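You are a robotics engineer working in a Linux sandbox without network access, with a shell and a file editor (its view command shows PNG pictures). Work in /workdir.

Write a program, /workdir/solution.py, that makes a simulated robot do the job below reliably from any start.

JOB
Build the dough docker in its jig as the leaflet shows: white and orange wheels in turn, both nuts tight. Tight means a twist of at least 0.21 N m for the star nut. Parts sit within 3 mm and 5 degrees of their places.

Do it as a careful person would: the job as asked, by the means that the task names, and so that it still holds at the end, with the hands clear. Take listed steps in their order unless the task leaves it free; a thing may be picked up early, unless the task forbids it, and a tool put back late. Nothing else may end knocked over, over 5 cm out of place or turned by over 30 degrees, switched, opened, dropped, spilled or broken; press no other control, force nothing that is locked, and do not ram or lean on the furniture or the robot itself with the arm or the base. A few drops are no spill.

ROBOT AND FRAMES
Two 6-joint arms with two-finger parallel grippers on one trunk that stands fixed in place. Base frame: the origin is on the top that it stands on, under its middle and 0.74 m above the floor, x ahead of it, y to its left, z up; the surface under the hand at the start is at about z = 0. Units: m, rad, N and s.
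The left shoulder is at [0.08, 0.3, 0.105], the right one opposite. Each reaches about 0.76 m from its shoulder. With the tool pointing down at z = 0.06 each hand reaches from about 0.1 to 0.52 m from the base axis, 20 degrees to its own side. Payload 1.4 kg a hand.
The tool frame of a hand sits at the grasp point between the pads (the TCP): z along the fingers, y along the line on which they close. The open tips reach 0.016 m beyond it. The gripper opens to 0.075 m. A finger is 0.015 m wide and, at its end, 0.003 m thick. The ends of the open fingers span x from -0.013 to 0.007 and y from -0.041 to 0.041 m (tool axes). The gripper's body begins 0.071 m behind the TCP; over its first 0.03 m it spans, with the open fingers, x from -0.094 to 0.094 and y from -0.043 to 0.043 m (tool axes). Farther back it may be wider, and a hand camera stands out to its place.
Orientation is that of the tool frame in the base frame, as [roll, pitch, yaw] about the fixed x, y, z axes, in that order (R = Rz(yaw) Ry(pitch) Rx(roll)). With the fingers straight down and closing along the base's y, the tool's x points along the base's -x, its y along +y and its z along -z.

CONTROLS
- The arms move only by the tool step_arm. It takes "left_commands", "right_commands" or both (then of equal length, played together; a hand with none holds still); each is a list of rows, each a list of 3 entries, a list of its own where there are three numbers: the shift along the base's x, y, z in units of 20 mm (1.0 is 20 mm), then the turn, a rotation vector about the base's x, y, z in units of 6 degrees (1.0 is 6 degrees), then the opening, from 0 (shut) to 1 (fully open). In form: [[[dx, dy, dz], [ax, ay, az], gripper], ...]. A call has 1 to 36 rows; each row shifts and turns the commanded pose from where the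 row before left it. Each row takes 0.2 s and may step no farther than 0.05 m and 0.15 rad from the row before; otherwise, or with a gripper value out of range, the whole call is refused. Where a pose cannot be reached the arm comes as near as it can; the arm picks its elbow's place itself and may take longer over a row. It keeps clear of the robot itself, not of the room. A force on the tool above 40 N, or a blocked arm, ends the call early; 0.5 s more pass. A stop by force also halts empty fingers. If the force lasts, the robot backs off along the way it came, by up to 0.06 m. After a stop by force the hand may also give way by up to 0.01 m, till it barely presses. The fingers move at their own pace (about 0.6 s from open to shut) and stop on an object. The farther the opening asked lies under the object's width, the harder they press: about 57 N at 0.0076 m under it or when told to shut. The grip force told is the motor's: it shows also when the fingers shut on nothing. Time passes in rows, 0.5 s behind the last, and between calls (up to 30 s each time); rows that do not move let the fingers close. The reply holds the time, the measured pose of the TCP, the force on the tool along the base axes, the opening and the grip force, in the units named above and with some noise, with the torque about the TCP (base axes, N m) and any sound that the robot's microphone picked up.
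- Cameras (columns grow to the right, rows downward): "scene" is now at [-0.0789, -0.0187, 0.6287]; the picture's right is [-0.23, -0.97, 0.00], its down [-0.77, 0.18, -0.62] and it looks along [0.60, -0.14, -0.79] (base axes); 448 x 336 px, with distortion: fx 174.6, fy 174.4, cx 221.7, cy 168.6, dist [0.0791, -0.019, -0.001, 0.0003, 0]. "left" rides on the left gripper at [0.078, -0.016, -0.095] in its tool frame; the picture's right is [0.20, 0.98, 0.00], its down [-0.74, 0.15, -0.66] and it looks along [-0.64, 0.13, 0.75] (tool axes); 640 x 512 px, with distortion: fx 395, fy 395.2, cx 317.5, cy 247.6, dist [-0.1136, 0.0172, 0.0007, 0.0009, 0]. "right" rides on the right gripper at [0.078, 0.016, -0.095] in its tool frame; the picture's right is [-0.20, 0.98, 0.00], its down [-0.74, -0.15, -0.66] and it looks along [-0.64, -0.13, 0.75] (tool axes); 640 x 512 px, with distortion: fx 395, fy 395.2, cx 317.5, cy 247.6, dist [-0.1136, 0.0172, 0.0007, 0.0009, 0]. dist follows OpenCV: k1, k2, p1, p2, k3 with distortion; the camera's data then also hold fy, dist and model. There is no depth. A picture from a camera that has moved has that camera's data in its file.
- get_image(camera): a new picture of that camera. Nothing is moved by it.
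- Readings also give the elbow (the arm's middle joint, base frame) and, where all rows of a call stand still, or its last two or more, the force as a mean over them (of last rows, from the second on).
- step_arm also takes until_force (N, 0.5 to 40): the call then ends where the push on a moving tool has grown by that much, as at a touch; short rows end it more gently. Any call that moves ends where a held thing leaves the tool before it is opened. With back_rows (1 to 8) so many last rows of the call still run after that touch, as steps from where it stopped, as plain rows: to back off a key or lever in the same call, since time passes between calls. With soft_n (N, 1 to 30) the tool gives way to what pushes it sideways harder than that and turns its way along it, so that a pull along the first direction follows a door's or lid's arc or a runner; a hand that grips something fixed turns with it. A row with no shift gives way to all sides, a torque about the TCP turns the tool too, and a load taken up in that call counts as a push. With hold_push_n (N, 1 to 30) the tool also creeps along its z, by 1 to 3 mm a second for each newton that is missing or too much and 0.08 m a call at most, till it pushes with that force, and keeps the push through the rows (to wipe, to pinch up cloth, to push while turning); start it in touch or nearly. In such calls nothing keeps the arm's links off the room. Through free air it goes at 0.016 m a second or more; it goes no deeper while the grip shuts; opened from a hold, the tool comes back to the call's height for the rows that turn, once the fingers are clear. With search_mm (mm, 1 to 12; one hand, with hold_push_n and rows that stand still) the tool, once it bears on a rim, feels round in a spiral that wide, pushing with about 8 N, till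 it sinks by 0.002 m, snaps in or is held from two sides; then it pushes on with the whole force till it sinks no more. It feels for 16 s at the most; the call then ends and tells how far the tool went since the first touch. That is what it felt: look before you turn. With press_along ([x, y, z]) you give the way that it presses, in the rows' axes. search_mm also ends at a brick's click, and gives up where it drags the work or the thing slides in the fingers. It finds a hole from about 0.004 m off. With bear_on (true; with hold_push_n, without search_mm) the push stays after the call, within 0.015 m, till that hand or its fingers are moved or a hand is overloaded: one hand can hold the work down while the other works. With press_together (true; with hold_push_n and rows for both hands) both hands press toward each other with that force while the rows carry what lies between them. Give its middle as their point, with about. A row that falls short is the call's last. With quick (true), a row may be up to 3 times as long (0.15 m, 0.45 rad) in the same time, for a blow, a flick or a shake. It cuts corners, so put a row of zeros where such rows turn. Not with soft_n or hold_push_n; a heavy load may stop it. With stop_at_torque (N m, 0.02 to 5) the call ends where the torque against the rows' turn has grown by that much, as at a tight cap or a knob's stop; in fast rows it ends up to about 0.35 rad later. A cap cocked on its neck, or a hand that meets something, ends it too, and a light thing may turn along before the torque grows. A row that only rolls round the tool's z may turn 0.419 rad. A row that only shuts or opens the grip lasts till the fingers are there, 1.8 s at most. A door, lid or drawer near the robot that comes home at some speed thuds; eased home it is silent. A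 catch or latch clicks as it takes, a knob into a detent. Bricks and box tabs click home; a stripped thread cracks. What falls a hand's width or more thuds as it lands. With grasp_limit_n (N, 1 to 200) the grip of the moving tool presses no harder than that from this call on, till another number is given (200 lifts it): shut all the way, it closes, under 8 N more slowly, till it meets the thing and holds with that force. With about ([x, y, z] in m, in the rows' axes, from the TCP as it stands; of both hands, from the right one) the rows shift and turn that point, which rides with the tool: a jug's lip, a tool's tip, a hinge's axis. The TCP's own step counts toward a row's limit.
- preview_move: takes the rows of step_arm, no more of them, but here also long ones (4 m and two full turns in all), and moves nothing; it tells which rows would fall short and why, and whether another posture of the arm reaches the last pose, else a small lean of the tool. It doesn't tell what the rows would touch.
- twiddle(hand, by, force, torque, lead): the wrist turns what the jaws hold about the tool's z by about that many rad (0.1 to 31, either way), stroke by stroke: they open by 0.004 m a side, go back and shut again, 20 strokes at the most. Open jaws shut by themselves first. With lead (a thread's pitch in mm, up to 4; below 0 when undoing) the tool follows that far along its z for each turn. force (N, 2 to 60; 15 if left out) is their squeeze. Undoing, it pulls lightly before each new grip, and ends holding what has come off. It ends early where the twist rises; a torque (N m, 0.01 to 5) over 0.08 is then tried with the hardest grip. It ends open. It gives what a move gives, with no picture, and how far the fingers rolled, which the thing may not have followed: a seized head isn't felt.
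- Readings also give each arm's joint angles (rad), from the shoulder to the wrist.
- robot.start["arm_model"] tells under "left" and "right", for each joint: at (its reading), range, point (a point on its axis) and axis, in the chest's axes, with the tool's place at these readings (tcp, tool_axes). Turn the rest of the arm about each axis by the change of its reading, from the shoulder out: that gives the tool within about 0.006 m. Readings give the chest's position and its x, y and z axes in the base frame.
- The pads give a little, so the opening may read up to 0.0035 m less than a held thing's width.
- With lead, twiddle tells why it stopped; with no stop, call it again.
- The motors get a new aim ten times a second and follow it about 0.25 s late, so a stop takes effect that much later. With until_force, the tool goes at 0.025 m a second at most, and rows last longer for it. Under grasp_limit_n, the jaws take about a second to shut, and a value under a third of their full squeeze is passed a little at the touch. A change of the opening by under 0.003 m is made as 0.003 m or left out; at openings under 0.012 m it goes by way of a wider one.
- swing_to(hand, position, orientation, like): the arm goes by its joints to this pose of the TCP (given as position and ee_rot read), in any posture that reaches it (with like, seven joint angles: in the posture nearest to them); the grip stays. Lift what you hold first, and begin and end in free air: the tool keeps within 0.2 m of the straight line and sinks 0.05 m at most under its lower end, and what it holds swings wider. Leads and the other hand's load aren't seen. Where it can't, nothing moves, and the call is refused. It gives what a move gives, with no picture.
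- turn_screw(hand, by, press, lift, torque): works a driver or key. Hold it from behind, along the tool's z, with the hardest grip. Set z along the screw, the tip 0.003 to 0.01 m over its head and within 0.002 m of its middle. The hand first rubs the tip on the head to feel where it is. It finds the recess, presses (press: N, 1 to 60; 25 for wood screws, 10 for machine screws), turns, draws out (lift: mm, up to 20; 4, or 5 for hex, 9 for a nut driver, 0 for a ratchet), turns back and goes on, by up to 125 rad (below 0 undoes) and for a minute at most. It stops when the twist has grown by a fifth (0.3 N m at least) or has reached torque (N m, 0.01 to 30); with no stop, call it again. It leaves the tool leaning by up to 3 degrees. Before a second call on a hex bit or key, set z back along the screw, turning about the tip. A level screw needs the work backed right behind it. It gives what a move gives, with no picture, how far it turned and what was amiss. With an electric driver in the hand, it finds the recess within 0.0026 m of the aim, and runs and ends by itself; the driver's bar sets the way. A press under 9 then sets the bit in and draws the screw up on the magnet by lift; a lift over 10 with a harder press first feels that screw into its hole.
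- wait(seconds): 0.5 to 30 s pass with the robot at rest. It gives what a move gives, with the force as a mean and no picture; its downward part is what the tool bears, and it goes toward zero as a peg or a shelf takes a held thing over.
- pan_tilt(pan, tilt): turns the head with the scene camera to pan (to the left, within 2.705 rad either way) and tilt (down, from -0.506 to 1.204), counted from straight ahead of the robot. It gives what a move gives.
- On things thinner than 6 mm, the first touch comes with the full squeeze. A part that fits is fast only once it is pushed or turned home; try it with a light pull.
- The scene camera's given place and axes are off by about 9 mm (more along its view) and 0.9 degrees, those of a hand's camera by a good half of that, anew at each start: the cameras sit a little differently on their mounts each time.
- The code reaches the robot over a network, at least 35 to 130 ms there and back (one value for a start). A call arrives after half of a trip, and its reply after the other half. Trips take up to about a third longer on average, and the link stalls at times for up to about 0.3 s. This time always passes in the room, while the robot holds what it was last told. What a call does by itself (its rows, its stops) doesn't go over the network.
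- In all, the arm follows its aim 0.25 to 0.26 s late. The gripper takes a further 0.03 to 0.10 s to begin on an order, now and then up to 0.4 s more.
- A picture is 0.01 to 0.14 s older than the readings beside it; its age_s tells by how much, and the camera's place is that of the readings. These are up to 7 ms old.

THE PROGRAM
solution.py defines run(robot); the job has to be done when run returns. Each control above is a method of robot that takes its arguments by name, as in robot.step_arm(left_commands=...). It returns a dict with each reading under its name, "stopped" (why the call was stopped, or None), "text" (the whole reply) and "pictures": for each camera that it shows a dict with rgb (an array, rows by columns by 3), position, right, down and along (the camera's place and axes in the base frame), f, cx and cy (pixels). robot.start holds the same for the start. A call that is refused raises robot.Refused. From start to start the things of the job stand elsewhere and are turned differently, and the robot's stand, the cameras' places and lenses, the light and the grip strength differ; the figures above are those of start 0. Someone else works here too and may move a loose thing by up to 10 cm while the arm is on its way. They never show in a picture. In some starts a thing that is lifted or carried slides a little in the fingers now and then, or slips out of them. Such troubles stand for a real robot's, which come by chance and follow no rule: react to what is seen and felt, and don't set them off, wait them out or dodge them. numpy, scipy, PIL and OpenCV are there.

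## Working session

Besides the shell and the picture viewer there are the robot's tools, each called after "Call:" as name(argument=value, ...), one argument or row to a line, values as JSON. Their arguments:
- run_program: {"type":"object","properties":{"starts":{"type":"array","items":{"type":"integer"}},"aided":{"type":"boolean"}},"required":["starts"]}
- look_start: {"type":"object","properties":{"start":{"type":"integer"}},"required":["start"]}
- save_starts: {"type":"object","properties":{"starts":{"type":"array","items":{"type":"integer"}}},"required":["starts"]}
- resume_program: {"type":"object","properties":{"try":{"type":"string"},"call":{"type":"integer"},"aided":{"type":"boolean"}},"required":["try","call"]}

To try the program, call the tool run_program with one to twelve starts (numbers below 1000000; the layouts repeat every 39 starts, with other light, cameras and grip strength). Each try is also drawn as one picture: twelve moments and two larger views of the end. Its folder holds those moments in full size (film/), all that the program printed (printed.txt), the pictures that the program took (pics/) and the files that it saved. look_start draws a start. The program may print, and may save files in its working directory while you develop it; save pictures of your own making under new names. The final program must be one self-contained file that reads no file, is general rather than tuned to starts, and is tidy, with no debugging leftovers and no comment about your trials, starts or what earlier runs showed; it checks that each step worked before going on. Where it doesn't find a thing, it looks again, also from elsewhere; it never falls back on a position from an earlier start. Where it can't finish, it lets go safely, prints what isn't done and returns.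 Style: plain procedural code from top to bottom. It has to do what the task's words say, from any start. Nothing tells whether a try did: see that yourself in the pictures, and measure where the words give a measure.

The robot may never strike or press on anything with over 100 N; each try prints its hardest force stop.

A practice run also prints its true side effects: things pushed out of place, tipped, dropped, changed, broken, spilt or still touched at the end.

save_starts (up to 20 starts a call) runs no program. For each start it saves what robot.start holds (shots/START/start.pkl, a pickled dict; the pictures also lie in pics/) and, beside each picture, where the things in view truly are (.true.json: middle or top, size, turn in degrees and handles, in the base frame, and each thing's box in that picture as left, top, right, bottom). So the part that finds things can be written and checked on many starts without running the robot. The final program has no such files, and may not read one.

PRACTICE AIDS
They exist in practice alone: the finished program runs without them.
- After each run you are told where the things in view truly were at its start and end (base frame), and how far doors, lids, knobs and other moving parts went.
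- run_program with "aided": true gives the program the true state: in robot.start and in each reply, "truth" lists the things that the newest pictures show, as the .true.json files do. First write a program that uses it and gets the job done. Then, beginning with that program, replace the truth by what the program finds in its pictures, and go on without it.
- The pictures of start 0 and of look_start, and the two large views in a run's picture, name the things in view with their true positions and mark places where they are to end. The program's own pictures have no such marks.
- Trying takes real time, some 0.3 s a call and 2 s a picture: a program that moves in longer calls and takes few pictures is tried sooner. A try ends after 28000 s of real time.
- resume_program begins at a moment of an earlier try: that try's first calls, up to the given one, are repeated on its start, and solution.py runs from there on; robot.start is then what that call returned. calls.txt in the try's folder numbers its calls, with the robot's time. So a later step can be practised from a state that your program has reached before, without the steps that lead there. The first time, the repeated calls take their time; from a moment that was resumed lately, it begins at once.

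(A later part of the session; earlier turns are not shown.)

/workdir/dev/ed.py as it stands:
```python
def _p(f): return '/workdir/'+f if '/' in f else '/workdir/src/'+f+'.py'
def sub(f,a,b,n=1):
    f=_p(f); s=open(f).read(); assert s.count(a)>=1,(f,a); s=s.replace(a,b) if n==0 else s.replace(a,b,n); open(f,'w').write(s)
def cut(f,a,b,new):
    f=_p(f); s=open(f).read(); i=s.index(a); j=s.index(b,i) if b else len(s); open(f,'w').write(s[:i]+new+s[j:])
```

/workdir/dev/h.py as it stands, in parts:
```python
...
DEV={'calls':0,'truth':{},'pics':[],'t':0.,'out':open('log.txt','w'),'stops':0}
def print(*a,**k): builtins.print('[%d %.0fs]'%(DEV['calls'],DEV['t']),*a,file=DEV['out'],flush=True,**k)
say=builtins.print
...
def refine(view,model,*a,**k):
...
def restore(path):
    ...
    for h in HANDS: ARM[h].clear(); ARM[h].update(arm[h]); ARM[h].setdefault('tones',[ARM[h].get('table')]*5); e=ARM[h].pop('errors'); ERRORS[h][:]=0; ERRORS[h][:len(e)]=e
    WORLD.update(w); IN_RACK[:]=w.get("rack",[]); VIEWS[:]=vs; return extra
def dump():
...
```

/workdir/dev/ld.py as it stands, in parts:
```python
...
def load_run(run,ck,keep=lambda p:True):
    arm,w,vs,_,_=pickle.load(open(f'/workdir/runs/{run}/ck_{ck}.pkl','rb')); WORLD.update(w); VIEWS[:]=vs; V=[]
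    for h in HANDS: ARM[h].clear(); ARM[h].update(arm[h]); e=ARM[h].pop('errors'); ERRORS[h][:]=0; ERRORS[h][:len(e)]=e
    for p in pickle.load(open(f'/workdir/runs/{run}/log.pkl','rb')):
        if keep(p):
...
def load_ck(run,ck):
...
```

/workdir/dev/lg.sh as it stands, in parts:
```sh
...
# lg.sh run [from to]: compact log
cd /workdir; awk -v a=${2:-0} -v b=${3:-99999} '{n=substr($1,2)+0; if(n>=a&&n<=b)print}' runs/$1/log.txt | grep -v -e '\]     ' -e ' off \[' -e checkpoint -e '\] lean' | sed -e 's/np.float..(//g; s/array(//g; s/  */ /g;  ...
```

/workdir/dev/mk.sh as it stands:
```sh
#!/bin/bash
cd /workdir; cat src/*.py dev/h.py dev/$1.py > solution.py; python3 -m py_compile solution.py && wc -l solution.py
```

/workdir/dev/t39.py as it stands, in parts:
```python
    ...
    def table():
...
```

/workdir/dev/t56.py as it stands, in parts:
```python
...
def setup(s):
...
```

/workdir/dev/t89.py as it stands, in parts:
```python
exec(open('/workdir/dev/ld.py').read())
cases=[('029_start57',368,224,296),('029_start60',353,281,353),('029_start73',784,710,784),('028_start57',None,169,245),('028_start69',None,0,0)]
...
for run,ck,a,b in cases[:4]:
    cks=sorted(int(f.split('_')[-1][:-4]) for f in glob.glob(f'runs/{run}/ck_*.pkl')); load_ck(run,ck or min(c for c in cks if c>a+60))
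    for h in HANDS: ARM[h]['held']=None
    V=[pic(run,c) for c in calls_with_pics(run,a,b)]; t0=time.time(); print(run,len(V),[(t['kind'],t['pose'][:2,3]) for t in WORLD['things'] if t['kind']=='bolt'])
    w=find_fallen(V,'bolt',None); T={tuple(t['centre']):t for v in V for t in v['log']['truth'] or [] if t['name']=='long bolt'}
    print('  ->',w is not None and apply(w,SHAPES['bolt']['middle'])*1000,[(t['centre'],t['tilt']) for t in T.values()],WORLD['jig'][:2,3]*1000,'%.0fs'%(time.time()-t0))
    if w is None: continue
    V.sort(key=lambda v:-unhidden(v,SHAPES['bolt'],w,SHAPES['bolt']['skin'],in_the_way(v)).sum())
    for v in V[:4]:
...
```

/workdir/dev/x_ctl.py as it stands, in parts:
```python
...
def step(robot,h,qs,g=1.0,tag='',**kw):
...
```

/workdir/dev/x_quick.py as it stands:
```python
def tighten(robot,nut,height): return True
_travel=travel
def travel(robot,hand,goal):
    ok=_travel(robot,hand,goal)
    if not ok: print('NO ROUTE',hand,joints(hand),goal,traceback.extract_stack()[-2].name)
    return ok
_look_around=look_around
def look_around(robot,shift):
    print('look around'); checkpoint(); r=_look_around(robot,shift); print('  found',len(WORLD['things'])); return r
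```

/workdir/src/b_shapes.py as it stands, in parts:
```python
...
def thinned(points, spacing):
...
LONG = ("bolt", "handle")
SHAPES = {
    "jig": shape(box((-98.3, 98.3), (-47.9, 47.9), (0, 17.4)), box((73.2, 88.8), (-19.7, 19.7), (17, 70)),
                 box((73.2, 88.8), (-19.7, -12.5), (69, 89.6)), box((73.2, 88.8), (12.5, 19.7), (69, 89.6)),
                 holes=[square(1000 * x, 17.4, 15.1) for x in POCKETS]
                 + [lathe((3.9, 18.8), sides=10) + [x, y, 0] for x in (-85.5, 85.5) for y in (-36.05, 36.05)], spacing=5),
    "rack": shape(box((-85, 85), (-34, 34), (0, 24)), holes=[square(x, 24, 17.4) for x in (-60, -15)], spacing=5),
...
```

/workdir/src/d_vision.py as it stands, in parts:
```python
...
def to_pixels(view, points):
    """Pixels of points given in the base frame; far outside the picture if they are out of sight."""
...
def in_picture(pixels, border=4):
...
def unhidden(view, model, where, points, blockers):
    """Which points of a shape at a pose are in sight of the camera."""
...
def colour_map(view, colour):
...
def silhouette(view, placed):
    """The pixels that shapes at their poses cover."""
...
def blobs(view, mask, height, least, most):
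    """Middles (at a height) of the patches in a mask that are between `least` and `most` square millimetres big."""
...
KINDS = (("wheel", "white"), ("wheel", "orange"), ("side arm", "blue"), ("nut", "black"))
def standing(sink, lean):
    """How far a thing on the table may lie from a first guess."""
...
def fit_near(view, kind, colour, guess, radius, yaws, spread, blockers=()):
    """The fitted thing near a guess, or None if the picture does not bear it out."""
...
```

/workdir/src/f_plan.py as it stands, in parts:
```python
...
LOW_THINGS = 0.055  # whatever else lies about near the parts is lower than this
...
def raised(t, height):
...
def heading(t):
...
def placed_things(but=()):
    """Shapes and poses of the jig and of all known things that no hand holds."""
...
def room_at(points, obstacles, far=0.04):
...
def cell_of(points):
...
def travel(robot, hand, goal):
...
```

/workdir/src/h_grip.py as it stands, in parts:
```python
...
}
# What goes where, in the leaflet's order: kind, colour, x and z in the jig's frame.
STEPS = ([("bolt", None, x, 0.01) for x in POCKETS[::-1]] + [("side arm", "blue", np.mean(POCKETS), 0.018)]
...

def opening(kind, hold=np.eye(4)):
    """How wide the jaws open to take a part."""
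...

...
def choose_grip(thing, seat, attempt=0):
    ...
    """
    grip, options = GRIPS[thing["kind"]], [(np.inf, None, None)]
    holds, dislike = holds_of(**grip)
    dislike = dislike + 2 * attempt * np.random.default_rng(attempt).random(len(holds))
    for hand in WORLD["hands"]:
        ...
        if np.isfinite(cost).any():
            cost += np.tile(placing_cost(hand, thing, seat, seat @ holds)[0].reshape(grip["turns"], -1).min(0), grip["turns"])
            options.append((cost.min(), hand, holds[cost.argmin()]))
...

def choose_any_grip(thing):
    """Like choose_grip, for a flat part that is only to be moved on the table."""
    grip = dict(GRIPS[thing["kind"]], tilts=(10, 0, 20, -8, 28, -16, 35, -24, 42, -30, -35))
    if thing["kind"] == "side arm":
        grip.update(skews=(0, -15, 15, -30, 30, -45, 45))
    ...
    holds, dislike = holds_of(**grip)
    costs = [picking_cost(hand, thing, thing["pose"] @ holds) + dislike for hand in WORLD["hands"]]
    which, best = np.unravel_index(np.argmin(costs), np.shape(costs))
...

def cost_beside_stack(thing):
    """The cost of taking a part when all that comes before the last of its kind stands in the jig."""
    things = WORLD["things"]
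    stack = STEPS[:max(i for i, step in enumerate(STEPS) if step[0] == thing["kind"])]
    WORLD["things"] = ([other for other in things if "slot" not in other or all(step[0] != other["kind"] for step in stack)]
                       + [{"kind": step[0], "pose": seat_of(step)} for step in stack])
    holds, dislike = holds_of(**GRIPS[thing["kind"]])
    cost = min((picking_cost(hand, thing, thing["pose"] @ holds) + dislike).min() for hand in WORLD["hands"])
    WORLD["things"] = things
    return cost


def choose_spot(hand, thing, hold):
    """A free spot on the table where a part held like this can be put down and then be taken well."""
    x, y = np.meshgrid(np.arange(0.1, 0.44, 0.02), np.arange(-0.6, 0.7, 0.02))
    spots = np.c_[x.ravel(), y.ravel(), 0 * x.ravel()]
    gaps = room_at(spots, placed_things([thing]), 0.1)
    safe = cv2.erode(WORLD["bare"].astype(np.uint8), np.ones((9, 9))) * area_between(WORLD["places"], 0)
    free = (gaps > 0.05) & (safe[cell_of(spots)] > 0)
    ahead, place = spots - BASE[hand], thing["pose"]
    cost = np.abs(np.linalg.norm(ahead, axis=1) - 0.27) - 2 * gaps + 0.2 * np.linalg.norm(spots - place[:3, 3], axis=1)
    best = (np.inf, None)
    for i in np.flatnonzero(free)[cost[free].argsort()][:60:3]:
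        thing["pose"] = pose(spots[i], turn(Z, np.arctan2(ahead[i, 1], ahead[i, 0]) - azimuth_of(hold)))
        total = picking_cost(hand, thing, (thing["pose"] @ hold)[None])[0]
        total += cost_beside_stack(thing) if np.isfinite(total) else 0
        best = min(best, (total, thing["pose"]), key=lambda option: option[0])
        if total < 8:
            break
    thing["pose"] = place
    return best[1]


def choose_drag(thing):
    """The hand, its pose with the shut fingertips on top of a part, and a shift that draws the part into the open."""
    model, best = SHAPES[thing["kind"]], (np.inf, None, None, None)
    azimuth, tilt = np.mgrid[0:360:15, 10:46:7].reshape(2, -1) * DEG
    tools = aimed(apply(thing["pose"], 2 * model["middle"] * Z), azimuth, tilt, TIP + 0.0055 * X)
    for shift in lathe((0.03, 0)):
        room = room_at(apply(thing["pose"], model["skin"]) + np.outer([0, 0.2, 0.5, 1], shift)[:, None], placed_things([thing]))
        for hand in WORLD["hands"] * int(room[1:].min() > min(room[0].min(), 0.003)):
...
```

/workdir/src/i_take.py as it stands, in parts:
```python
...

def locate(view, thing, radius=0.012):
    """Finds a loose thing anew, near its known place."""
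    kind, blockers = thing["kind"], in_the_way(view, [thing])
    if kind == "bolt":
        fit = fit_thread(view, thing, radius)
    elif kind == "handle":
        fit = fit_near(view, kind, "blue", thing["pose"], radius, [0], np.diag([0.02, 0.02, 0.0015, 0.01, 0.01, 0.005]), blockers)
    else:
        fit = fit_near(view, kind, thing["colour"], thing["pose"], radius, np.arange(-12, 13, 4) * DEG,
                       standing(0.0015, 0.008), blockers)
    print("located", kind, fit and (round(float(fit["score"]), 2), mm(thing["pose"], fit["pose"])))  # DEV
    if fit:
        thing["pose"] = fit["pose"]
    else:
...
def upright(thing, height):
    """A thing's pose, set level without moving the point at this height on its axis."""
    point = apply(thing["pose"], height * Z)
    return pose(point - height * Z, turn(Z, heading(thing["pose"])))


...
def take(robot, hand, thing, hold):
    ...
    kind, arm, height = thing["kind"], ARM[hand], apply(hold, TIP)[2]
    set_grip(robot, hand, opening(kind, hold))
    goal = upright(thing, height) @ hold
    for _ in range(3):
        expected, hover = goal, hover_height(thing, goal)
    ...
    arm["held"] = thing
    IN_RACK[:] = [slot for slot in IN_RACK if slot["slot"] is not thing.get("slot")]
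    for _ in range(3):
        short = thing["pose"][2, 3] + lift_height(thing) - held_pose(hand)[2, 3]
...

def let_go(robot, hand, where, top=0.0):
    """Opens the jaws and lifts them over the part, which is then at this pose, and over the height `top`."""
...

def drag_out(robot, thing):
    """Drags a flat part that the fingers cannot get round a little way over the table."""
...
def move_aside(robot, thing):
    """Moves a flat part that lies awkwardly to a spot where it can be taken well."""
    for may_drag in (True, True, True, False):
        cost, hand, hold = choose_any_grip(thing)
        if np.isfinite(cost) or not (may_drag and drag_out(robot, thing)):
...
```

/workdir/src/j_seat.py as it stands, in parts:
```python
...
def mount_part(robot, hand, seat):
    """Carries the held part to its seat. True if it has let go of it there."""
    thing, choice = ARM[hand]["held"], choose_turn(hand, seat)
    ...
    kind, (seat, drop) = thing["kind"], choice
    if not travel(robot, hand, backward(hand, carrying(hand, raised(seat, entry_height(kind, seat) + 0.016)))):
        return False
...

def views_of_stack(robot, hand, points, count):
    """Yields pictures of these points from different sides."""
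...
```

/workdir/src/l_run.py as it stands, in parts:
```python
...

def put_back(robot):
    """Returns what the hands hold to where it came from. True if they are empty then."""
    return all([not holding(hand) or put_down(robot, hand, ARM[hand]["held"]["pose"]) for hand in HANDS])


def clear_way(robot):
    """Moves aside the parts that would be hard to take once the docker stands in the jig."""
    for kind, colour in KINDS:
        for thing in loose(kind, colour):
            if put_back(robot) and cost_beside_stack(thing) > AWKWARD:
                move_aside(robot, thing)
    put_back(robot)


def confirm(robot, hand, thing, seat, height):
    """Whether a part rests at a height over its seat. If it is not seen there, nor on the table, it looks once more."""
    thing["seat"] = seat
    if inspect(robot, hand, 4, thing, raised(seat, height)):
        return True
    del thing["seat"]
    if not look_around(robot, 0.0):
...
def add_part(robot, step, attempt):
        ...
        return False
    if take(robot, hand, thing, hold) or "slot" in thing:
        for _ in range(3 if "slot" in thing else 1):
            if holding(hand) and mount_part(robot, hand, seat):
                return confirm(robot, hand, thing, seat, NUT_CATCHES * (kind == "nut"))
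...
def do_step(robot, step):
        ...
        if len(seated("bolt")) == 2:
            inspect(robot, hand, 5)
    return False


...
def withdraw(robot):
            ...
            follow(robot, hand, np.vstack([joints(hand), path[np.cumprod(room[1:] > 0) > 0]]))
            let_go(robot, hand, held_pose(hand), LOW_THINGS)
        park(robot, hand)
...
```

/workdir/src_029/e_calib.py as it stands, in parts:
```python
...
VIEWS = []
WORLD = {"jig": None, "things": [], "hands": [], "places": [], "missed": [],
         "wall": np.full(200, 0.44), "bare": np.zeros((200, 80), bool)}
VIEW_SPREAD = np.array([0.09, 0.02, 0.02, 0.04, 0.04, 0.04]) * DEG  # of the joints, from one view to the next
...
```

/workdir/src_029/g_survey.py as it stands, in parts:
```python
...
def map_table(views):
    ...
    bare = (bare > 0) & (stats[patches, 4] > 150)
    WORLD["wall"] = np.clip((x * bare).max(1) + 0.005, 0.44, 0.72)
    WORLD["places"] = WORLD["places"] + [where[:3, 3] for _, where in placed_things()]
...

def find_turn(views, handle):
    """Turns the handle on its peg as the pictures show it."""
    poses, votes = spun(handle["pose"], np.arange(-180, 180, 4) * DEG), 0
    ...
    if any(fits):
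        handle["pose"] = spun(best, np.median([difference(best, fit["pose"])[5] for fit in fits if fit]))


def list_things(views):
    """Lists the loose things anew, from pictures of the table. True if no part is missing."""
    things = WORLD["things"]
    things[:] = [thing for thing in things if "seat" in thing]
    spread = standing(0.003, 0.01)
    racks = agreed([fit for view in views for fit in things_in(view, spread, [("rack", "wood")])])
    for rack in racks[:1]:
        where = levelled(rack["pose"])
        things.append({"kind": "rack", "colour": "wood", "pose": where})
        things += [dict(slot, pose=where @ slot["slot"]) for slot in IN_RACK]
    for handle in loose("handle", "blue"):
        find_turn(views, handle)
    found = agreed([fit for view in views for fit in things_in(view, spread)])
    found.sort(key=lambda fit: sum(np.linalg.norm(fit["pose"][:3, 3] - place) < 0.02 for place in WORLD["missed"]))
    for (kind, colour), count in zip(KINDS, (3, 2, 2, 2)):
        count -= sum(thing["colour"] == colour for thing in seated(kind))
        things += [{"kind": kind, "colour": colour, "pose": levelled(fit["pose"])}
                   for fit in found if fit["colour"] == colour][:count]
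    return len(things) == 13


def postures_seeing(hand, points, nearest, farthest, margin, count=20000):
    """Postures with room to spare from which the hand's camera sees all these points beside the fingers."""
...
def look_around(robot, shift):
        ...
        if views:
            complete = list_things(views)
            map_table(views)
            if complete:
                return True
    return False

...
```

```bash
cd /workdir; cat > src/g_tray.py <<'EOF'


# ---------------------------------------------------------------- finding parts that have fallen

SEEN_SIZES = {"bolt": 1000, "handle": 3900, "side arm": 1900, "wheel": 1100, "nut": 750}  # mm2


def fallen(thing):
    """Whether a thing lies or leans instead of standing."""
    return thing["pose"][2, 2] < 0.985


def cover_best(clues, kind, spot):
    """The pose near a spot at which a part lies best within its colour in all views, from ever finer random trials."""
    random, skin = np.random.default_rng(0), SHAPES[kind]["skin"]
    points = thinned(skin, 0.007) - skin.mean(0)
    azimuth, lean, spin = random.normal([0, np.pi / 2 * (kind in LONG), 0], [9, 0.2 if kind in LONG else 0.4, 9], (1500, 3)).T
    poses = pose(spot + random.normal(0, 0.008, (1500, 3)), turn(Z, azimuth) @ turn(X, lean) @ turn(Z, spin))
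    for size in np.geomspace(1, 0.08, 10):
        placed = apply(poses, points)
        cost = -1000 * np.minimum(placed[..., 2].min(1), 0)
        for view, misses in clues:
            u, v = np.clip(to_pixels(view, placed.reshape(-1, 3)).round(), 0, [639, 511]).astype(int).T
            cost += misses[v, u].reshape(len(poses), -1).mean(1)
        best = poses[cost.argsort()[:15]]
        steps = random.normal(0, size, (375, 6)) * random.random((375, 1)) * (np.arange(375) > 0)[:, None]
        poses = np.repeat(best, 25, axis=0) @ pose(0.012 * steps[:, :3], rotmat(0.25 * steps[:, 3:]))
    return best[0] @ pose(-skin.mean(0))


def fit_in_views(views, part, where):
    """The pose near a guess at which a part's edges fit several views best, and how well they fit."""
    model = SHAPES[part["kind"]]
    axes = effect_of_nudge(np.eye(4), pose(model["middle"]))
    doubt = axes @ np.diag([0.0007] * 3 + [0.005] * 3) ** 2 @ axes.T
    for size in (1, 1, 0.6, 0.4, 0.2):
        spread = size * axes * [0.003, 0.003, 0.003, 0.1, 0.1, 0.3]
        fits = [refine(view, model, where, where, spread, in_the_way(view, [part]), 2 + 4 * size) for view in views]
        normal, pull = np.linalg.inv(spread @ spread.T), np.zeros(6)
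        for fit in filter(None, fits):
            covariance = np.linalg.inv(fit["information"] + np.eye(6))
            weight = fit["score"] ** 2 * np.linalg.inv(covariance + doubt)
            normal, pull = normal + weight, pull + weight @ (difference(where, fit["pose"]) + covariance @ fit["pull"])
        where = nudged(where, np.linalg.solve(normal, pull))
    return np.mean([fit["score"] if fit else 0 for fit in fits]), where


def rested(part, where):
    """A pose, raised or lowered a little so that the part just touches what lies under it."""
    poses = raised(where, np.arange(-0.004, 0.0041, 0.0005))
    points = apply(poses, SHAPES[part["kind"]]["skin"])
    clear = np.minimum(points[..., 2], room_at(points, placed_things([part]))).min(1) > -0.0004
    return poses[clear.argmax()] if clear.any() and not clear[0] else where


def poses_near(clues, part, spot):
    """Poses near a spot that a part may have, with their scores."""
    kind, model = part["kind"], SHAPES[part["kind"]]
    guess = cover_best(clues, kind, spot)
    views = [view for view, _ in clues]
    views.sort(key=lambda view: -unhidden(view, model, guess, model["skin"], in_the_way(view, [part])).sum())
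    guesses = spun(guess, np.arange(3 if GRIPS[kind]["turns"] > 2 else 1) * 2 * np.pi / 3 / GRIPS[kind]["turns"])
    if kind == "bolt":
        guesses = np.vstack([guesses, guesses @ pose(BOLT_TIP, turn(X, np.pi))])
    return [fit_in_views(views[:4], part, guess) for guess in guesses]


def find_fallen(views, part):
    """Looks for a part that lies anyhow where the table was bare, or on the job's things. True if it finds it."""
    kind, clues, spots = part["kind"], [], []
    for view in views:
        known = [placed for placed in in_the_way(view, [part, "jig"]) if placed[0] is not SHAPES["rack"]]
        covered = cv2.dilate(silhouette(view, known), np.ones((7, 7))) > 0
        covered[[0, -1]] = covered[:, [0, -1]] = True
        mask = cv2.medianBlur(colour_map(view, part["colour"] or "white"), 3) * ~covered
        clues.append((view, np.where(covered, 2, np.minimum(cv2.distanceTransform(np.uint8(mask == 0), cv2.DIST_L2, 3), 15))))
        spots += blobs(view, mask, 0.015, 0.35 * SEEN_SIZES[kind], 2.2 * SEEN_SIZES[kind])
    spots, options = [spot for spot in spots if WORLD["once bare"][cell_of(spot)]], []
    for _ in range(5):
        group = max(([other for other in spots if np.linalg.norm(other - spot) < 0.03] for spot in spots), key=len, default=[])
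        if len(group) < 2:
            break
        spot = np.median(group, axis=0)
        spots = [other for other in spots if np.linalg.norm(other - spot) > 0.035]
        options += poses_near([clue for clue in clues if in_picture(to_pixels(clue[0], spot[None]))[0]], part, spot)
        print("  fallen?", kind, spot, len(group), np.array([option[0] for option in options]))  # DEV
    options = [(score, where) for score, where in options if score > 0.45 and (kind not in LONG or abs(where[2, 2]) < 0.7)]
    if options:
        part["pose"] = rested(part, max(options, key=lambda option: option[0])[1])
        print("  lies at", apply(part["pose"], SHAPES[kind]["middle"]) * 1000, part["pose"][:3, 2])  # DEV
        part.pop("slot", None)
        WORLD["things"][:] = [thing for thing in WORLD["things"] if thing is not part] + [part]
    return bool(options)


def find_strays(views):
    """Looks for all parts that are missing or may have left their places. True if it finds them all."""
    strays = [part for part in IN_RACK if "handled" in part and "seat" not in part]
    strays += [{"kind": kind, "colour": colour} for kind, colour in KINDS for _ in range(missing(kind, colour))]
    return all([find_fallen(views, part) for part in strays])
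EOF
cat > /tmp/e3.py <<'EOF'
exec(open('/workdir/dev/ed.py').read())
sub('e_calib','''"wall": np.full(200, 0.44), "bare": np.zeros((200, 80), bool)}''','''"wall": np.full(200, 0.44), "bare": np.zeros((200, 80), bool), "once bare": np.zeros((200, 80), bool)}''')
sub('g_survey','''    WORLD["wall"] = np.clip(''','''    WORLD["once bare"] |= bare
    WORLD["wall"] = np.clip(''')
sub('g_survey','''def find_turn(views, handle):
    """Turns the handle on its peg as the pictures show it."""''','''def missing(kind, colour):
    """How many parts of a kind are not listed."""
    listed = sum((thing["kind"], thing["colour"]) == (kind, colour) for thing in WORLD["things"])
    return sum(step[:2] == (kind, colour) for step in STEPS) - listed


def find_turn(views, handle):
    """Turns the handle on its peg as the pictures show it."""''')
sub('g_survey','''        handle["pose"] = spun(best, np.median([difference(best, fit["pose"])[5] for fit in fits if fit]))
''','''        handle["pose"] = spun(best, np.median([difference(best, fit["pose"])[5] for fit in fits if fit]))
        handle.pop("handled", None)
''')
cut('g_survey','def list_things','def postures_seeing','''def list_things(views):
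    """Lists anew what stands on the table and in the rack. True if no part is missing."""
    things, racks, spread = WORLD["things"], loose("rack", "wood"), standing(0.003, 0.01)
    things[:] = [thing for thing in things if "seat" in thing]
    racks = agreed([fit for view in views for fit in things_in(view, spread, [("rack", "wood")])]) + racks
    for rack in racks[:1]:
        things.append({"kind": "rack", "colour": "wood", "pose": levelled(rack["pose"])})
        for part in filter(lambda part: "seat" not in part, IN_RACK):
            part["pose"] = levelled(rack["pose"]) @ part["slot"] if "slot" in part else part["pose"]
            things.append(part)
    for handle in filter(lambda handle: "slot" in handle, loose("handle", "blue")):
        find_turn(views, handle)
    found = agreed([fit for view in views for fit in things_in(view, spread)])
    found.sort(key=lambda fit: sum(np.linalg.norm(fit["pose"][:3, 3] - place) < 0.02 for place in WORLD["missed"]))
    for kind, colour in KINDS:
        things += [{"kind": kind, "colour": colour, "pose": levelled(fit["pose"])}
                   for fit in found if fit["colour"] == colour][:missing(kind, colour)]
    return not any(missing(*step[:2]) for step in STEPS)


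''')
sub('g_survey','''            complete = list_things(views)
            map_table(views)
            if complete:
                return True
''','''            list_things(views)
            complete = find_strays(views) and bool(loose("rack", "wood"))
            map_table(views)
            if complete:
                return True
''')
# --- grips
sub('h_grip','''# What goes where''','''# For long parts that lie: where along them, and how far under their axes, the fingertips go.
LYING_GRIPS = {"bolt": ((0.11, 0.095, 0.125, 0.08), 0.004), "handle": ((0.074, 0.086), 0.007)}
# What goes where''')
sub('h_grip','''def opening(kind''','''def lying_axes(thing):
    """In the frame of a long part that lies: the directions along it, across it and up."""
    across = np.cross(thing["pose"][2, :3], Z)
    across /= np.linalg.norm(across)
    return np.c_[Z, across, np.cross(Z, across)]


def holds_on(thing, any_way=False):
    """The holds with which a part can be set upright, or those that will do to move it on the table."""
    kind, grip = thing["kind"], dict(GRIPS[thing["kind"]])
    if kind in LONG and fallen(thing):
        places, depth = LYING_GRIPS[kind]
        holds, _ = holds_of((0, 180), range(-42, 43, 7), [(0, -depth)])
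        holds = (pose(np.outer(places, Z), lying_axes(thing))[:, None] @ holds).reshape(-1, 4, 4)
        rights = holds[:, 2, 2] < -0.3
        dislike = np.repeat(0.3 * np.arange(len(places)), len(holds) // len(places)) + np.where(rights, 4 + 6 * holds[:, 2, 2], 12)
        return holds[rights | any_way], dislike[rights | any_way]
    if any_way and kind not in LONG:
        grip.update(tilts=(10, 0, 20, -8, 28, -16, 35, -24, 42, -30, -35), skews=(0, -15, 15, -30, 30, -45, 45))
    if any_way and kind in ("wheel", "nut"):
        grip.update(skews=(0, -9, 9, -18, 18, -27, 27), spots=[(x, grip["spots"][0][1]) for x in (0, -0.005, 0.005)])
    return holds_of(**grip)


def opening(kind''')
sub('h_grip','''    grip, options = GRIPS[thing["kind"]], [(np.inf, None, None)]
    holds, dislike = holds_of(**grip)
''','''    turns, options = GRIPS[thing["kind"]]["turns"], [(np.inf, None, None)]
    if thing["kind"] == "bolt" and fallen(thing):
        return options[0]
    holds, dislike = holds_on(thing)
''')
sub('h_grip','''.reshape(grip["turns"], -1).min(0), grip["turns"])''','''.reshape(turns, -1).min(0), turns)''')
cut('h_grip','def choose_any_grip','    costs = [picking_cost','''def choose_any_grip(thing):
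    """Like choose_grip, for a part that is only to be moved on the table."""
    holds, dislike = holds_on(thing, any_way=True)
''')
cut('h_grip','def cost_beside_stack','def choose_drag','''def cost_beside_stack(thing):
    """The cost of taking a part when all that comes before the last of its kind stands in the jig."""
    things = WORLD["things"]
    stack = STEPS[:max(i for i, step in enumerate(STEPS) if step[0] == thing["kind"])]
    if thing["kind"] == "handle":
        return choose_grip(thing, seat_of(STEPS[len(stack)]))[0]
    if thing["kind"] != "bolt":
        WORLD["things"] = ([other for other in things if other["kind"] not in set(LONG) & {step[0] for step in stack}]
                           + [{"kind": step[0], "pose": seat_of(step)} for step in stack])
    holds, dislike = holds_on(thing)
    cost = min((picking_cost(hand, thing, thing["pose"] @ holds) + dislike).min() for hand in WORLD["hands"])
    WORLD["things"] = things
    return cost


def free_spots(hand, thing, hold, attitude):
    """Yields poses on bare table at which a hand can set a part down in this attitude, the likelier ones first."""
    x, y = np.meshgrid(np.arange(0.1, 0.48, 0.02), np.arange(-0.6, 0.7, 0.02))
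    spots, model = np.c_[x.ravel(), y.ravel(), 0 * x.ravel()], SHAPES[thing["kind"]]
    rest = pose(-attitude @ model["middle"] * [1, 1, 0] - (model["skin"] @ attitude[2]).min() * Z, attitude)
    safe = (cv2.erode(WORLD["bare"].astype(np.uint8), np.ones((5, 5))) > 0) & area_between(WORLD["places"], 3)
    ahead = spots - BASE[hand]
    for aside in np.array([0, 90, -90, 45, -45, 115, -115]) * DEG:
        poses = pose(spots, turn(Z, np.arctan2(ahead[:, 1], ahead[:, 0]) + aside - azimuth_of(rest @ hold))) @ rest
        points = apply(poses, thinned(model["skin"], 0.02))
        gaps = room_at(points, placed_things([thing]), 0.08).min(1)
        free = (gaps > 0.025) & safe[cell_of(points)].all(1) & (joint_margin(hand, backward(hand, poses @ hold)) > 0.1)
        cost = np.abs(np.linalg.norm(ahead, axis=1) - 0.27) - 2 * gaps + 0.2 * gap(poses, thing["pose"])
        yield from poses[free][cost[free].argsort()][:36:3]


def choose_spot(hand, thing, hold):
    """A pose on the table at which a part held like this can be set down, upright if possible, and then be taken well."""
    kind, place, best = thing["kind"], thing["pose"], (np.inf, None)
    for attitude in [np.eye(3)] * (kind != "handle") + ([lying_axes(thing).T] if kind in LONG and fallen(thing) else []):
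        for spot in list(free_spots(hand, thing, hold, attitude)) * (best[1] is None):
            thing["pose"] = spot
            total = picking_cost(hand, thing, (spot @ hold)[None])[0]
            total += cost_beside_stack(thing) if np.isfinite(total) else 0
            best = min(best, (total, spot), key=lambda option: option[0])
            if total < 8:
                break
        thing["pose"] = place
    return best[1]


''')
# --- taking
cut('i_take','def locate(view','    print("located"','''def locate(view, thing, radius=0.012):
    """Finds a loose thing anew, near its known place."""
    kind, where, blockers = thing["kind"], thing["pose"], in_the_way(view, [thing])
    if kind == "bolt" and not fallen(thing):
        fit = fit_thread(view, thing, radius)
    elif kind == "handle" and not fallen(thing):
        fit = fit_near(view, kind, "blue", where, radius, [0], np.diag([0.02, 0.02, 0.0015, 0.01, 0.01, 0.005]), blockers)
    elif kind in LONG:
        spread = effect_of_nudge(where, pose(apply(where, SHAPES[kind]["middle"]))) * [0.003, 0.003, 0.001, 0.01, 0.01, 0.03]
        fit = fit_near(view, kind, thing["colour"] or "white", where, 0.004, np.arange(-2, 3) * DEG, spread, blockers)
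    else:
        fit = fit_near(view, kind, thing["colour"], where, radius, np.arange(-12, 13, 4) * DEG, standing(0.0015, 0.008), blockers)
''')
sub('i_take','''    """A thing's pose, set level without moving the point at this height on its axis."""
    point = apply(thing["pose"], height * Z)
    return pose(point - height * Z, turn(Z, heading(thing["pose"])))
''','''    """A thing's pose, set level without moving the point at this height on its axis. A fallen one stays as it is."""
    point = apply(thing["pose"], height * Z)
    return thing["pose"] if fallen(thing) else pose(point - height * Z, turn(Z, heading(thing["pose"])))
''')
sub('i_take','''    set_grip(robot, hand, opening(kind, hold))
    goal = upright''','''    set_grip(robot, hand, opening(kind, hold))
    thing["handled"] = True
    goal = upright''')
sub('i_take','''    IN_RACK[:] = [slot for slot in IN_RACK if slot["slot"] is not thing.get("slot")]
''','')
cut('i_take','def let_go','def drag_out','''def let_go(robot, hand, thing, where, top=0.0):
    """Opens the jaws and lifts them over the part, which is then at this pose, and over the height `top`."""
    set_grip(robot, hand, opening(thing["kind"], inverse(thing["in hand"])))
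    ARM[hand]["held"], thing["pose"] = None, where
    tool = tool_pose(hand)
    lift(robot, hand, max(hover_height(thing, tool), top + 0.016 - apply(tool, TIP)[2], 0.001))


def put_down(robot, hand, where):
    """Sets the held part on the table or, if it is the handle, back on its peg."""
    thing = ARM[hand]["held"]
    if not travel(robot, hand, backward(hand, carrying(hand, raised(where, lift_height(thing))))):
        return False
    locate_in_hand(look(robot, hand))
    if not holding(hand):
        return False
    if thing["kind"] == "bolt":
        thing.pop("slot", None)
    slide(robot, hand, carrying(hand, raised(where, 0.006)), 0.005, free=True)
    slide(robot, hand, carrying(hand, raised(where, -0.003 if thing["kind"] == "bolt" else -0.001)), 0.003)
    let_go(robot, hand, thing, where)
    return True


''')
sub('i_take','''    """Moves a flat part that lies awkwardly to a spot where it can be taken well."""
    for may_drag in (True, True, True, False):
''','''    """Moves a part that lies awkwardly to a spot where it can be taken well."""
    for may_drag in [True] * 3 * (thing["kind"] not in LONG) + [False]:
''')
sub('j_seat','''    """Carries the held part to its seat. True if it has let go of it there."""''','''    """Carries the held part to its seat and lets go of it there. False if it still holds it."""''')
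cut('j_seat','    if not travel(robot, hand, backward(hand, carrying(hand, raised(seat, entry','def views_of_stack','''    there = travel(robot, hand, backward(hand, carrying(hand, raised(seat, entry_height(kind, seat) + 0.016))))
    placed = there and holding(hand) and (seat_bolt(robot, hand, seat) if kind == "bolt" else thread_on(robot, hand, seat, drop))
    if placed or not holding(hand):
        let_go(robot, hand, thing, raised(seat, NUT_CATCHES * (kind == "nut")), BOLT_TOP)
    return not holding(hand)


''')
cut('l_run','def put_back','def clear_way','''def put_back(robot):
    """Sets down what the hands hold: a bolt on a free spot, all else where it came from. True if they are empty then."""
    for hand in filter(holding, HANDS):
        thing = ARM[hand]["held"]
        where = choose_spot(hand, thing, inverse(thing["in hand"])) if thing["kind"] == "bolt" else thing["pose"]
        if where is not None:
            put_down(robot, hand, where)
    return not any(map(holding, HANDS))


def tidy_up(robot):
    """Stands fallen bolts up, and sets flat parts that lie on other things on the table."""
    for thing in [thing for thing in WORLD["things"] if thing["kind"] != "handle" and "seat" not in thing and "slot" not in thing]:
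        for _ in range(3):
            if not (fallen(thing) or thing["pose"][2, 3] > 0.004) or not put_back(robot) or not move_aside(robot, thing):
                break
    put_back(robot)


''')
sub('l_run','''    if take(robot, hand, thing, hold) or "slot" in thing:
        for _ in range(3 if "slot" in thing else 1):
''','''    if take(robot, hand, thing, hold) or kind in LONG:
        for _ in range(3 if kind in LONG else 1):
''')
sub('l_run','''            inspect(robot, hand, 5)
''','''            inspect(robot, hand, 5)
        tidy_up(robot)
''')
sub('l_run','let_go(robot, hand, held_pose(hand), LOW_THINGS)','let_go(robot, hand, ARM[hand]["held"], held_pose(hand), LOW_THINGS)')
sub('dev/h.py','''WORLD.update(w); IN_RACK[:]=w.get("rack",[]);''','''WORLD.update(w); IN_RACK[:]=[t for t in w['things'] if t['kind'] in LONG];''')
sub('dev/ld.py','''WORLD.update(w); VIEWS[:]=vs
    for h in HANDS: ARM[h].clear(); ARM[h].update(arm[h]); ARM[h].setdefault''','''WORLD.update(w); VIEWS[:]=vs
    if 'once bare' not in w: WORLD['once bare']=WORLD['bare'].copy()
    for h in HANDS: ARM[h].clear(); ARM[h].update(arm[h]); ARM[h].setdefault''')
sub('dev/t89.py',"w=find_fallen(V,'bolt',None);","part=dict(kind='bolt',colour=None); w=part['pose'] if find_fallen(V,part) else None;")
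sub('dev/t89.py',"cks=sorted(","load_ck(run,min(int(f.split('_')[-1][:-4]) for f in glob.glob(f'runs/{run}/ck_*.pkl'))); ob=WORLD['once bare']; cks=sorted(")
sub('dev/t89.py',"    for h in HANDS: ARM[h]['held']=None\n","    WORLD['once bare']=ob\n    for h in HANDS: ARM[h]['held']=None\n")
sub('dev/t89.py',"in_the_way(v)).sum()","in_the_way(v,[part])).sum()")
EOF
python3 /tmp/e3.py && python3 dev/t89.py 2>&1 | sed -e 's/np.float..(//g; s/  */ /g' | cut -c1-260
```

```text
029_start57 32 [('bolt', array([0.36, 0.03]))]
 fallen? bolt [0.24 0. 0.02] 11 [0.51 0.55 0.55 0.45 0.38 0.44]
 lies at [236. -2.76 17.55] [-0.76 -0.63 -0.19]
 -> [236. -2.76 17.55] [([0.37, 0.03, 0.085], 0), ([0.244, -0.003, 0.015], 99)] [365.75 31.15] 8s
029_start60 32 [('bolt', array([0.37, 0.03])), ('bolt', array([ 0.36, -0.22]))]
 fallen? bolt [ 0.31 -0.26 0.02] 12 [0.5 0.53 0.54 0.43 0.38 0.41]
 lies at [ 306.29 -264.93 18.32] [-0.57 -0.8 -0.2 ]
 -> [ 306.29 -264.93 18.32] [([0.306, -0.266, 0.018], 101), ([0.37, 0.03, 0.085], 0)] [373.12 32.7 ] 9s
029_start73 33 [('bolt', array([ 0.29, -0.21])), ('bolt', array([ 0.33, -0.21]))]
 fallen? bolt [ 0.23 -0.19 0.02] 11 [0.64 0.57 0.61 0.44 0.42 0.4 ]
 fallen? bolt [ 0.31 -0.22 0.02] 2 [0.64 0.57 0.61 0.44 0.42 0.4 0.42 0.42 0.44 0.59 0.64 0.62]
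 lies at [ 250.97 -193.39 29. ] [-0.94 0.32 -0.12]
 -> [ 250.97 -193.39 29. ] [([0.257, -0.215, 0.077], 30), ([0.256, -0.196, 0.027], 96)] [366.38 32. ] 16s
028_start57 32 [('bolt', array([0.36, 0.03]))]
 fallen? bolt [ 0.3 -0.02 0.02] 11 [0.67 0.67 0.66 0.41 0.4 0.49]
 lies at [304.04 -12.91 23.45] [-0.7 -0.71 -0.02]
 -> [304.04 -12.91 23.45] [([0.308, -0.013, 0.022], 92), ([0.212, -0.107, 0.083], 0)] [368.4 31.1] 8s
```

```bash
cd /workdir; sed -i 's/score > 0.45 and (kind not in LONG/score > 0.4 and (kind not in LONG/' src/g_tray.py; cat > dev/t92.py <<'EOF'
import sys; A=sys.argv[1:]; sys.argv=sys.argv[:1]; __name__='x'
exec(open('/workdir/dev/t56.py').read())
kind=A[0]; rng=np.random.default_rng(1)
for s in map(int,A[1:]):
    setup(s); T=WORLD['things']; t=[x for x in T if x['kind']==kind][0]; t.pop('slot'); t0=time.time()
    if kind=='handle':
        for k,c,x,z in STEPS[:8]:
            o=[u for u in T if u['kind']==k and 'seat' not in u]
            if o: o[0]['pose']=o[0]['seat']=WORLD['jig']@pose([x,0,z])
    while True:
        p=WORLD['jig'][:3,3]+rng.normal(0,1,3)*[.06,.12,0]+[-.08,0,0]; R=turn(Z,rng.uniform(-4,4))@turn(Y,np.pi/2+(.02 if kind=='bolt' else 0))@turn(Z,np.pi/2*rng.choice([-1,1]))
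        W=pose(p,R)@pose(-SHAPES[kind]['middle']); W=raised(W,-apply(W,SHAPES[kind]['skin'])[:,2].min()); P=apply(W,SHAPES[kind]['skin'])
        if room_at(P,placed_things([t])).min()>.002 and P[:,0].max()<.47 and P[:,0].min()>.13: break
    t['pose']=W; out='%d y%.2f at %.2f %.2f az%4.0f'%(s,WORLD['jig'][1,3],*p[:2],np.arctan2(R[1,2],R[0,2])/DEG)
    for _ in range(3):
        if kind=='handle':
            c,h,hold=choose_grip(t,seat_of(STEPS[8])); out+=' | direct %.0f'%c+(' %s t%.0f'%(h[0],np.arccos(-hold[2,2])/DEG*np.sign(-hold[2,0])) if h and np.isfinite(c) else '')
            if c<30: break
        elif not fallen(t): out+=' | stands %.0f'%choose_grip(t,seat_of(STEPS[0]))[0]; break
        c,h,hold=choose_any_grip(t); out+=' | %s %.0f t%.0f'%(h[0],c,np.arccos(-hold[2,2])/DEG*np.sign(-hold[2,0]))
        if not np.isfinite(c): break
        sp=choose_spot(h,t,hold)
        if sp is None: out+=' NOSPOT'; break
        t['pose']=sp; out+=' -> %.2f %.2f'%tuple(sp[:2,3])
    print(out,'%.0fs'%(time.time()-t0),flush=True)
EOF
(python3 dev/t92.py bolt $(seq 0 2 38) > /tmp/o1 2>&1 &  python3 dev/t92.py handle $(seq 1 3 38) > /tmp/o2 2>&1; wait); cat /tmp/o1 /tmp/o2
```

```text
0 y-0.07 at 0.25 -0.10 az-101 | r 1 t-55 -> 0.24 -0.08 | stands 0 3s
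2 y0.43 at 0.35 0.10 az  19 | l 12 t104 -> 0.15 0.47 | l 4 t69 -> 0.14 0.56 | stands 0 2s
4 y0.33 at 0.23 0.35 az  64 | l 3 t69 -> 0.32 0.22 | stands 0 2s
6 y0.33 at 0.20 0.32 az-117 | l 1 t-55 -> 0.30 0.42 | stands 0 3s
8 y0.33 at 0.26 0.33 az  88 | l 5 t69 -> 0.34 0.18 | stands 0 2s
10 y-0.07 at 0.16 -0.09 az 103 | l 1 t-55 -> 0.24 0.10 | stands 1 2s
12 y0.33 at 0.32 0.21 az 156 | l 2 t-55 -> 0.18 0.54 | stands 0 1s
14 y0.33 at 0.23 0.50 az   3 | l 5 t69 -> 0.26 0.48 | stands 0 2s
16 y-0.07 at 0.22 0.03 az 159 | l 1 t-55 -> 0.26 0.12 | stands 1 2s
18 y0.03 at 0.24 -0.02 az 156 | r 1 t-55 -> 0.36 -0.22 | stands 1 2s
20 y0.33 at 0.23 0.37 az-114 | l 1 t-55 -> 0.22 0.52 | stands 0 1s
22 y-0.07 at 0.22 0.15 az 126 | l 12 t-69 -> 0.24 0.06 | stands 1 2s
24 y0.03 at 0.25 0.00 az  80 | l 5 t-55 -> 0.10 0.00 | stands 1 2s
26 y0.03 at 0.28 0.12 az-168 | l 1 t-55 -> 0.22 0.12 | stands 0 2s
28 y0.43 at 0.25 0.47 az  79 | l 4 t69 -> 0.30 0.30 | stands 0 2s
30 y0.03 at 0.21 0.03 az -74 | r 1 t-62 -> 0.32 -0.10 | stands 1 2s
32 y0.33 at 0.32 0.22 az 142 | l 1 t-55 -> 0.32 0.18 | stands 0 2s
34 y0.03 at 0.28 0.20 az 155 | l 4 t-55 -> 0.28 0.12 | stands 0 2s
36 y0.33 at 0.26 0.44 az-171 | l 2 t-62 -> 0.28 0.46 | stands 0 2s
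38 y0.43 at 0.30 0.33 az  -7 | l 3 t69 -> 0.32 0.30 | stands 0 2s
1 y0.03 at 0.26 0.10 az -44 | direct inf | l 12 t125 -> 0.25 0.20 | direct 6 l t69 4s
4 y0.33 at 0.35 0.00 az  19 | direct inf | l 12 t90 NOSPOT 7s
7 y0.33 at 0.27 0.58 az 149 | direct inf | l 6 t-69 NOSPOT 3s
10 y-0.07 at 0.25 -0.08 az   4 | direct inf | l inf t48 1s
13 y0.43 at 0.19 0.46 az-179 | direct inf | l 2 t-69 NOSPOT 4s
16 y-0.07 at 0.24 0.02 az  80 | direct inf | l 1 t-55 -> 0.15 -0.05 | direct 7 r t69 5s
19 y0.03 at 0.22 0.10 az -86 | direct 3 l t69 1s
22 y-0.07 at 0.23 0.10 az   3 | direct inf | l 2 t62 -> 0.36 0.10 | direct 2 r t-55 6s
25 y0.43 at 0.22 0.53 az 159 | direct inf | l 2 t-69 NOSPOT 5s
28 y0.43 at 0.26 0.29 az-133 | direct inf | l 2 t-69 NOSPOT 4s
31 y0.03 at 0.22 0.25 az 126 | direct inf | r 13 t125 NOSPOT 0s
34 y0.03 at 0.25 -0.11 az-108 | direct inf | r 1 t-48 NOSPOT 2s
37 y0.43 at 0.24 0.35 az  56 | direct inf | l 12 t125 NOSPOT 1s
```

```bash
cd /workdir; cat > dev/t93.py <<'EOF'
import sys; sys.argv=sys.argv[:1]; __name__='x'
exec(open('/workdir/dev/t56.py').read())
for s in (16,1,4,13):
    setup(s); T=WORLD['things']; t=[x for x in T if x['kind']=='handle'][0]
    for k,c,x,z in STEPS[:8]:
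        o=[u for u in T if u['kind']==k and 'seat' not in u]
        if o: o[0]['pose']=o[0]['seat']=WORLD['jig']@pose([x,0,z])
    seat=seat_of(STEPS[8]); az=[-135,-120,-105,-90,-75,-60,-45,45,60,75,90,105,120,135]; ti=[-69,-55,-48,41,48,55,62,69,76]
    for h in WORLD['hands']:
        holds,_=holds_of(az,ti,[(0,.074)]); c=placing_cost(h,t,seat,seat@holds)[0].reshape(len(az),-1)
        print(s,WORLD['jig'][1,3],h,'; '.join('%d:'%a+','.join('%d'%x for x,y in zip(ti,r) if y<25) for a,r in zip(az,c) if (r<25).any()))
EOF
python3 dev/t93.py
```

```text
16 -0.07 left -105:62,69,76; -90:48,55,62,69,76; -75:41,48,55,62,69,76; -60:41,48,55,62,69,76; -45:62,69,76; 75:-55,-48
16 -0.07 right -90:-69,-55,-48; 45:62,69,76; 60:41,48,55,62,69,76; 75:41,48,55,62,69,76; 90:48,55,62,69,76
1 0.03 left -105:69; -90:41,48,55,62,69,76; -75:41,48,55,62,69,76; -60:41,48,55,62,69,76; -45:62,69,76; 75:-69,-55
1 0.03 right -75:-69,-55,-48; 45:62,69,76; 60:41,48,55,62,69,76; 75:41,48,55,62,69,76; 90:48,55,62,69,76; 105:62,69,76
4 0.33 left -120:-55,-48; -45:62,69,76; 45:62,69,76; 60:48,55,62,69,76
13 0.43 left -105:-69,-55,-48; 60:41,48,55; 75:41,48,55,62,69,76
```

```bash
cd /workdir; cp dev/x_quick.py dev/x_dropbase.py; cat >> dev/x_dropbase.py <<'EOF'
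DROP={'kinds':[], 'n':None}
_follow=follow
def follow(robot,hand,path,*a,**k):
    t=ARM[hand]['held']; path=np.atleast_2d(path)
    if t is not None and DROP['kinds'] and t['kind']==DROP['kinds'][0] and ARM[hand]['width']>.004:
        if DROP['n'] is None: DROP['n']=DROP['rng'].choice(DROP['when'])
        DROP['n']-=1
        if DROP['n']<0:
            DROP['kinds'].pop(0); DROP['n']=None; m=max(1,int(len(path)*DROP['rng'].uniform(.2,1)))
            _follow(robot,hand,path[:m]); w=ARM[hand]['width']; p=held_pose(hand)[:3,3]
            set_grip(robot,hand,w+.012); robot.wait(seconds=.6); set_grip(robot,hand,0); print('DROPPED',t['kind'],p*1000,ARM[hand]['width']); return False
    return _follow(robot,hand,path,*a,**k)
def seed(robot): DROP['rng']=np.random.default_rng(int(abs(sum(robot.start['left_position'])+sum(robot.start['right_position']))*1e4))
EOF
cp dev/x_dropbase.py dev/x_dropb.py; cat >> dev/x_dropb.py <<'EOF'
def main(robot):
    seed(robot); DROP.update(kinds=['bolt'],when=[0,1,1,1,2,3])
    survey(robot); steps=STEPS[:2]; build(robot,steps); withdraw(robot); say('left',len(steps))
EOF
dev/mk.sh x_dropb
```

```text
2335 solution.py
```

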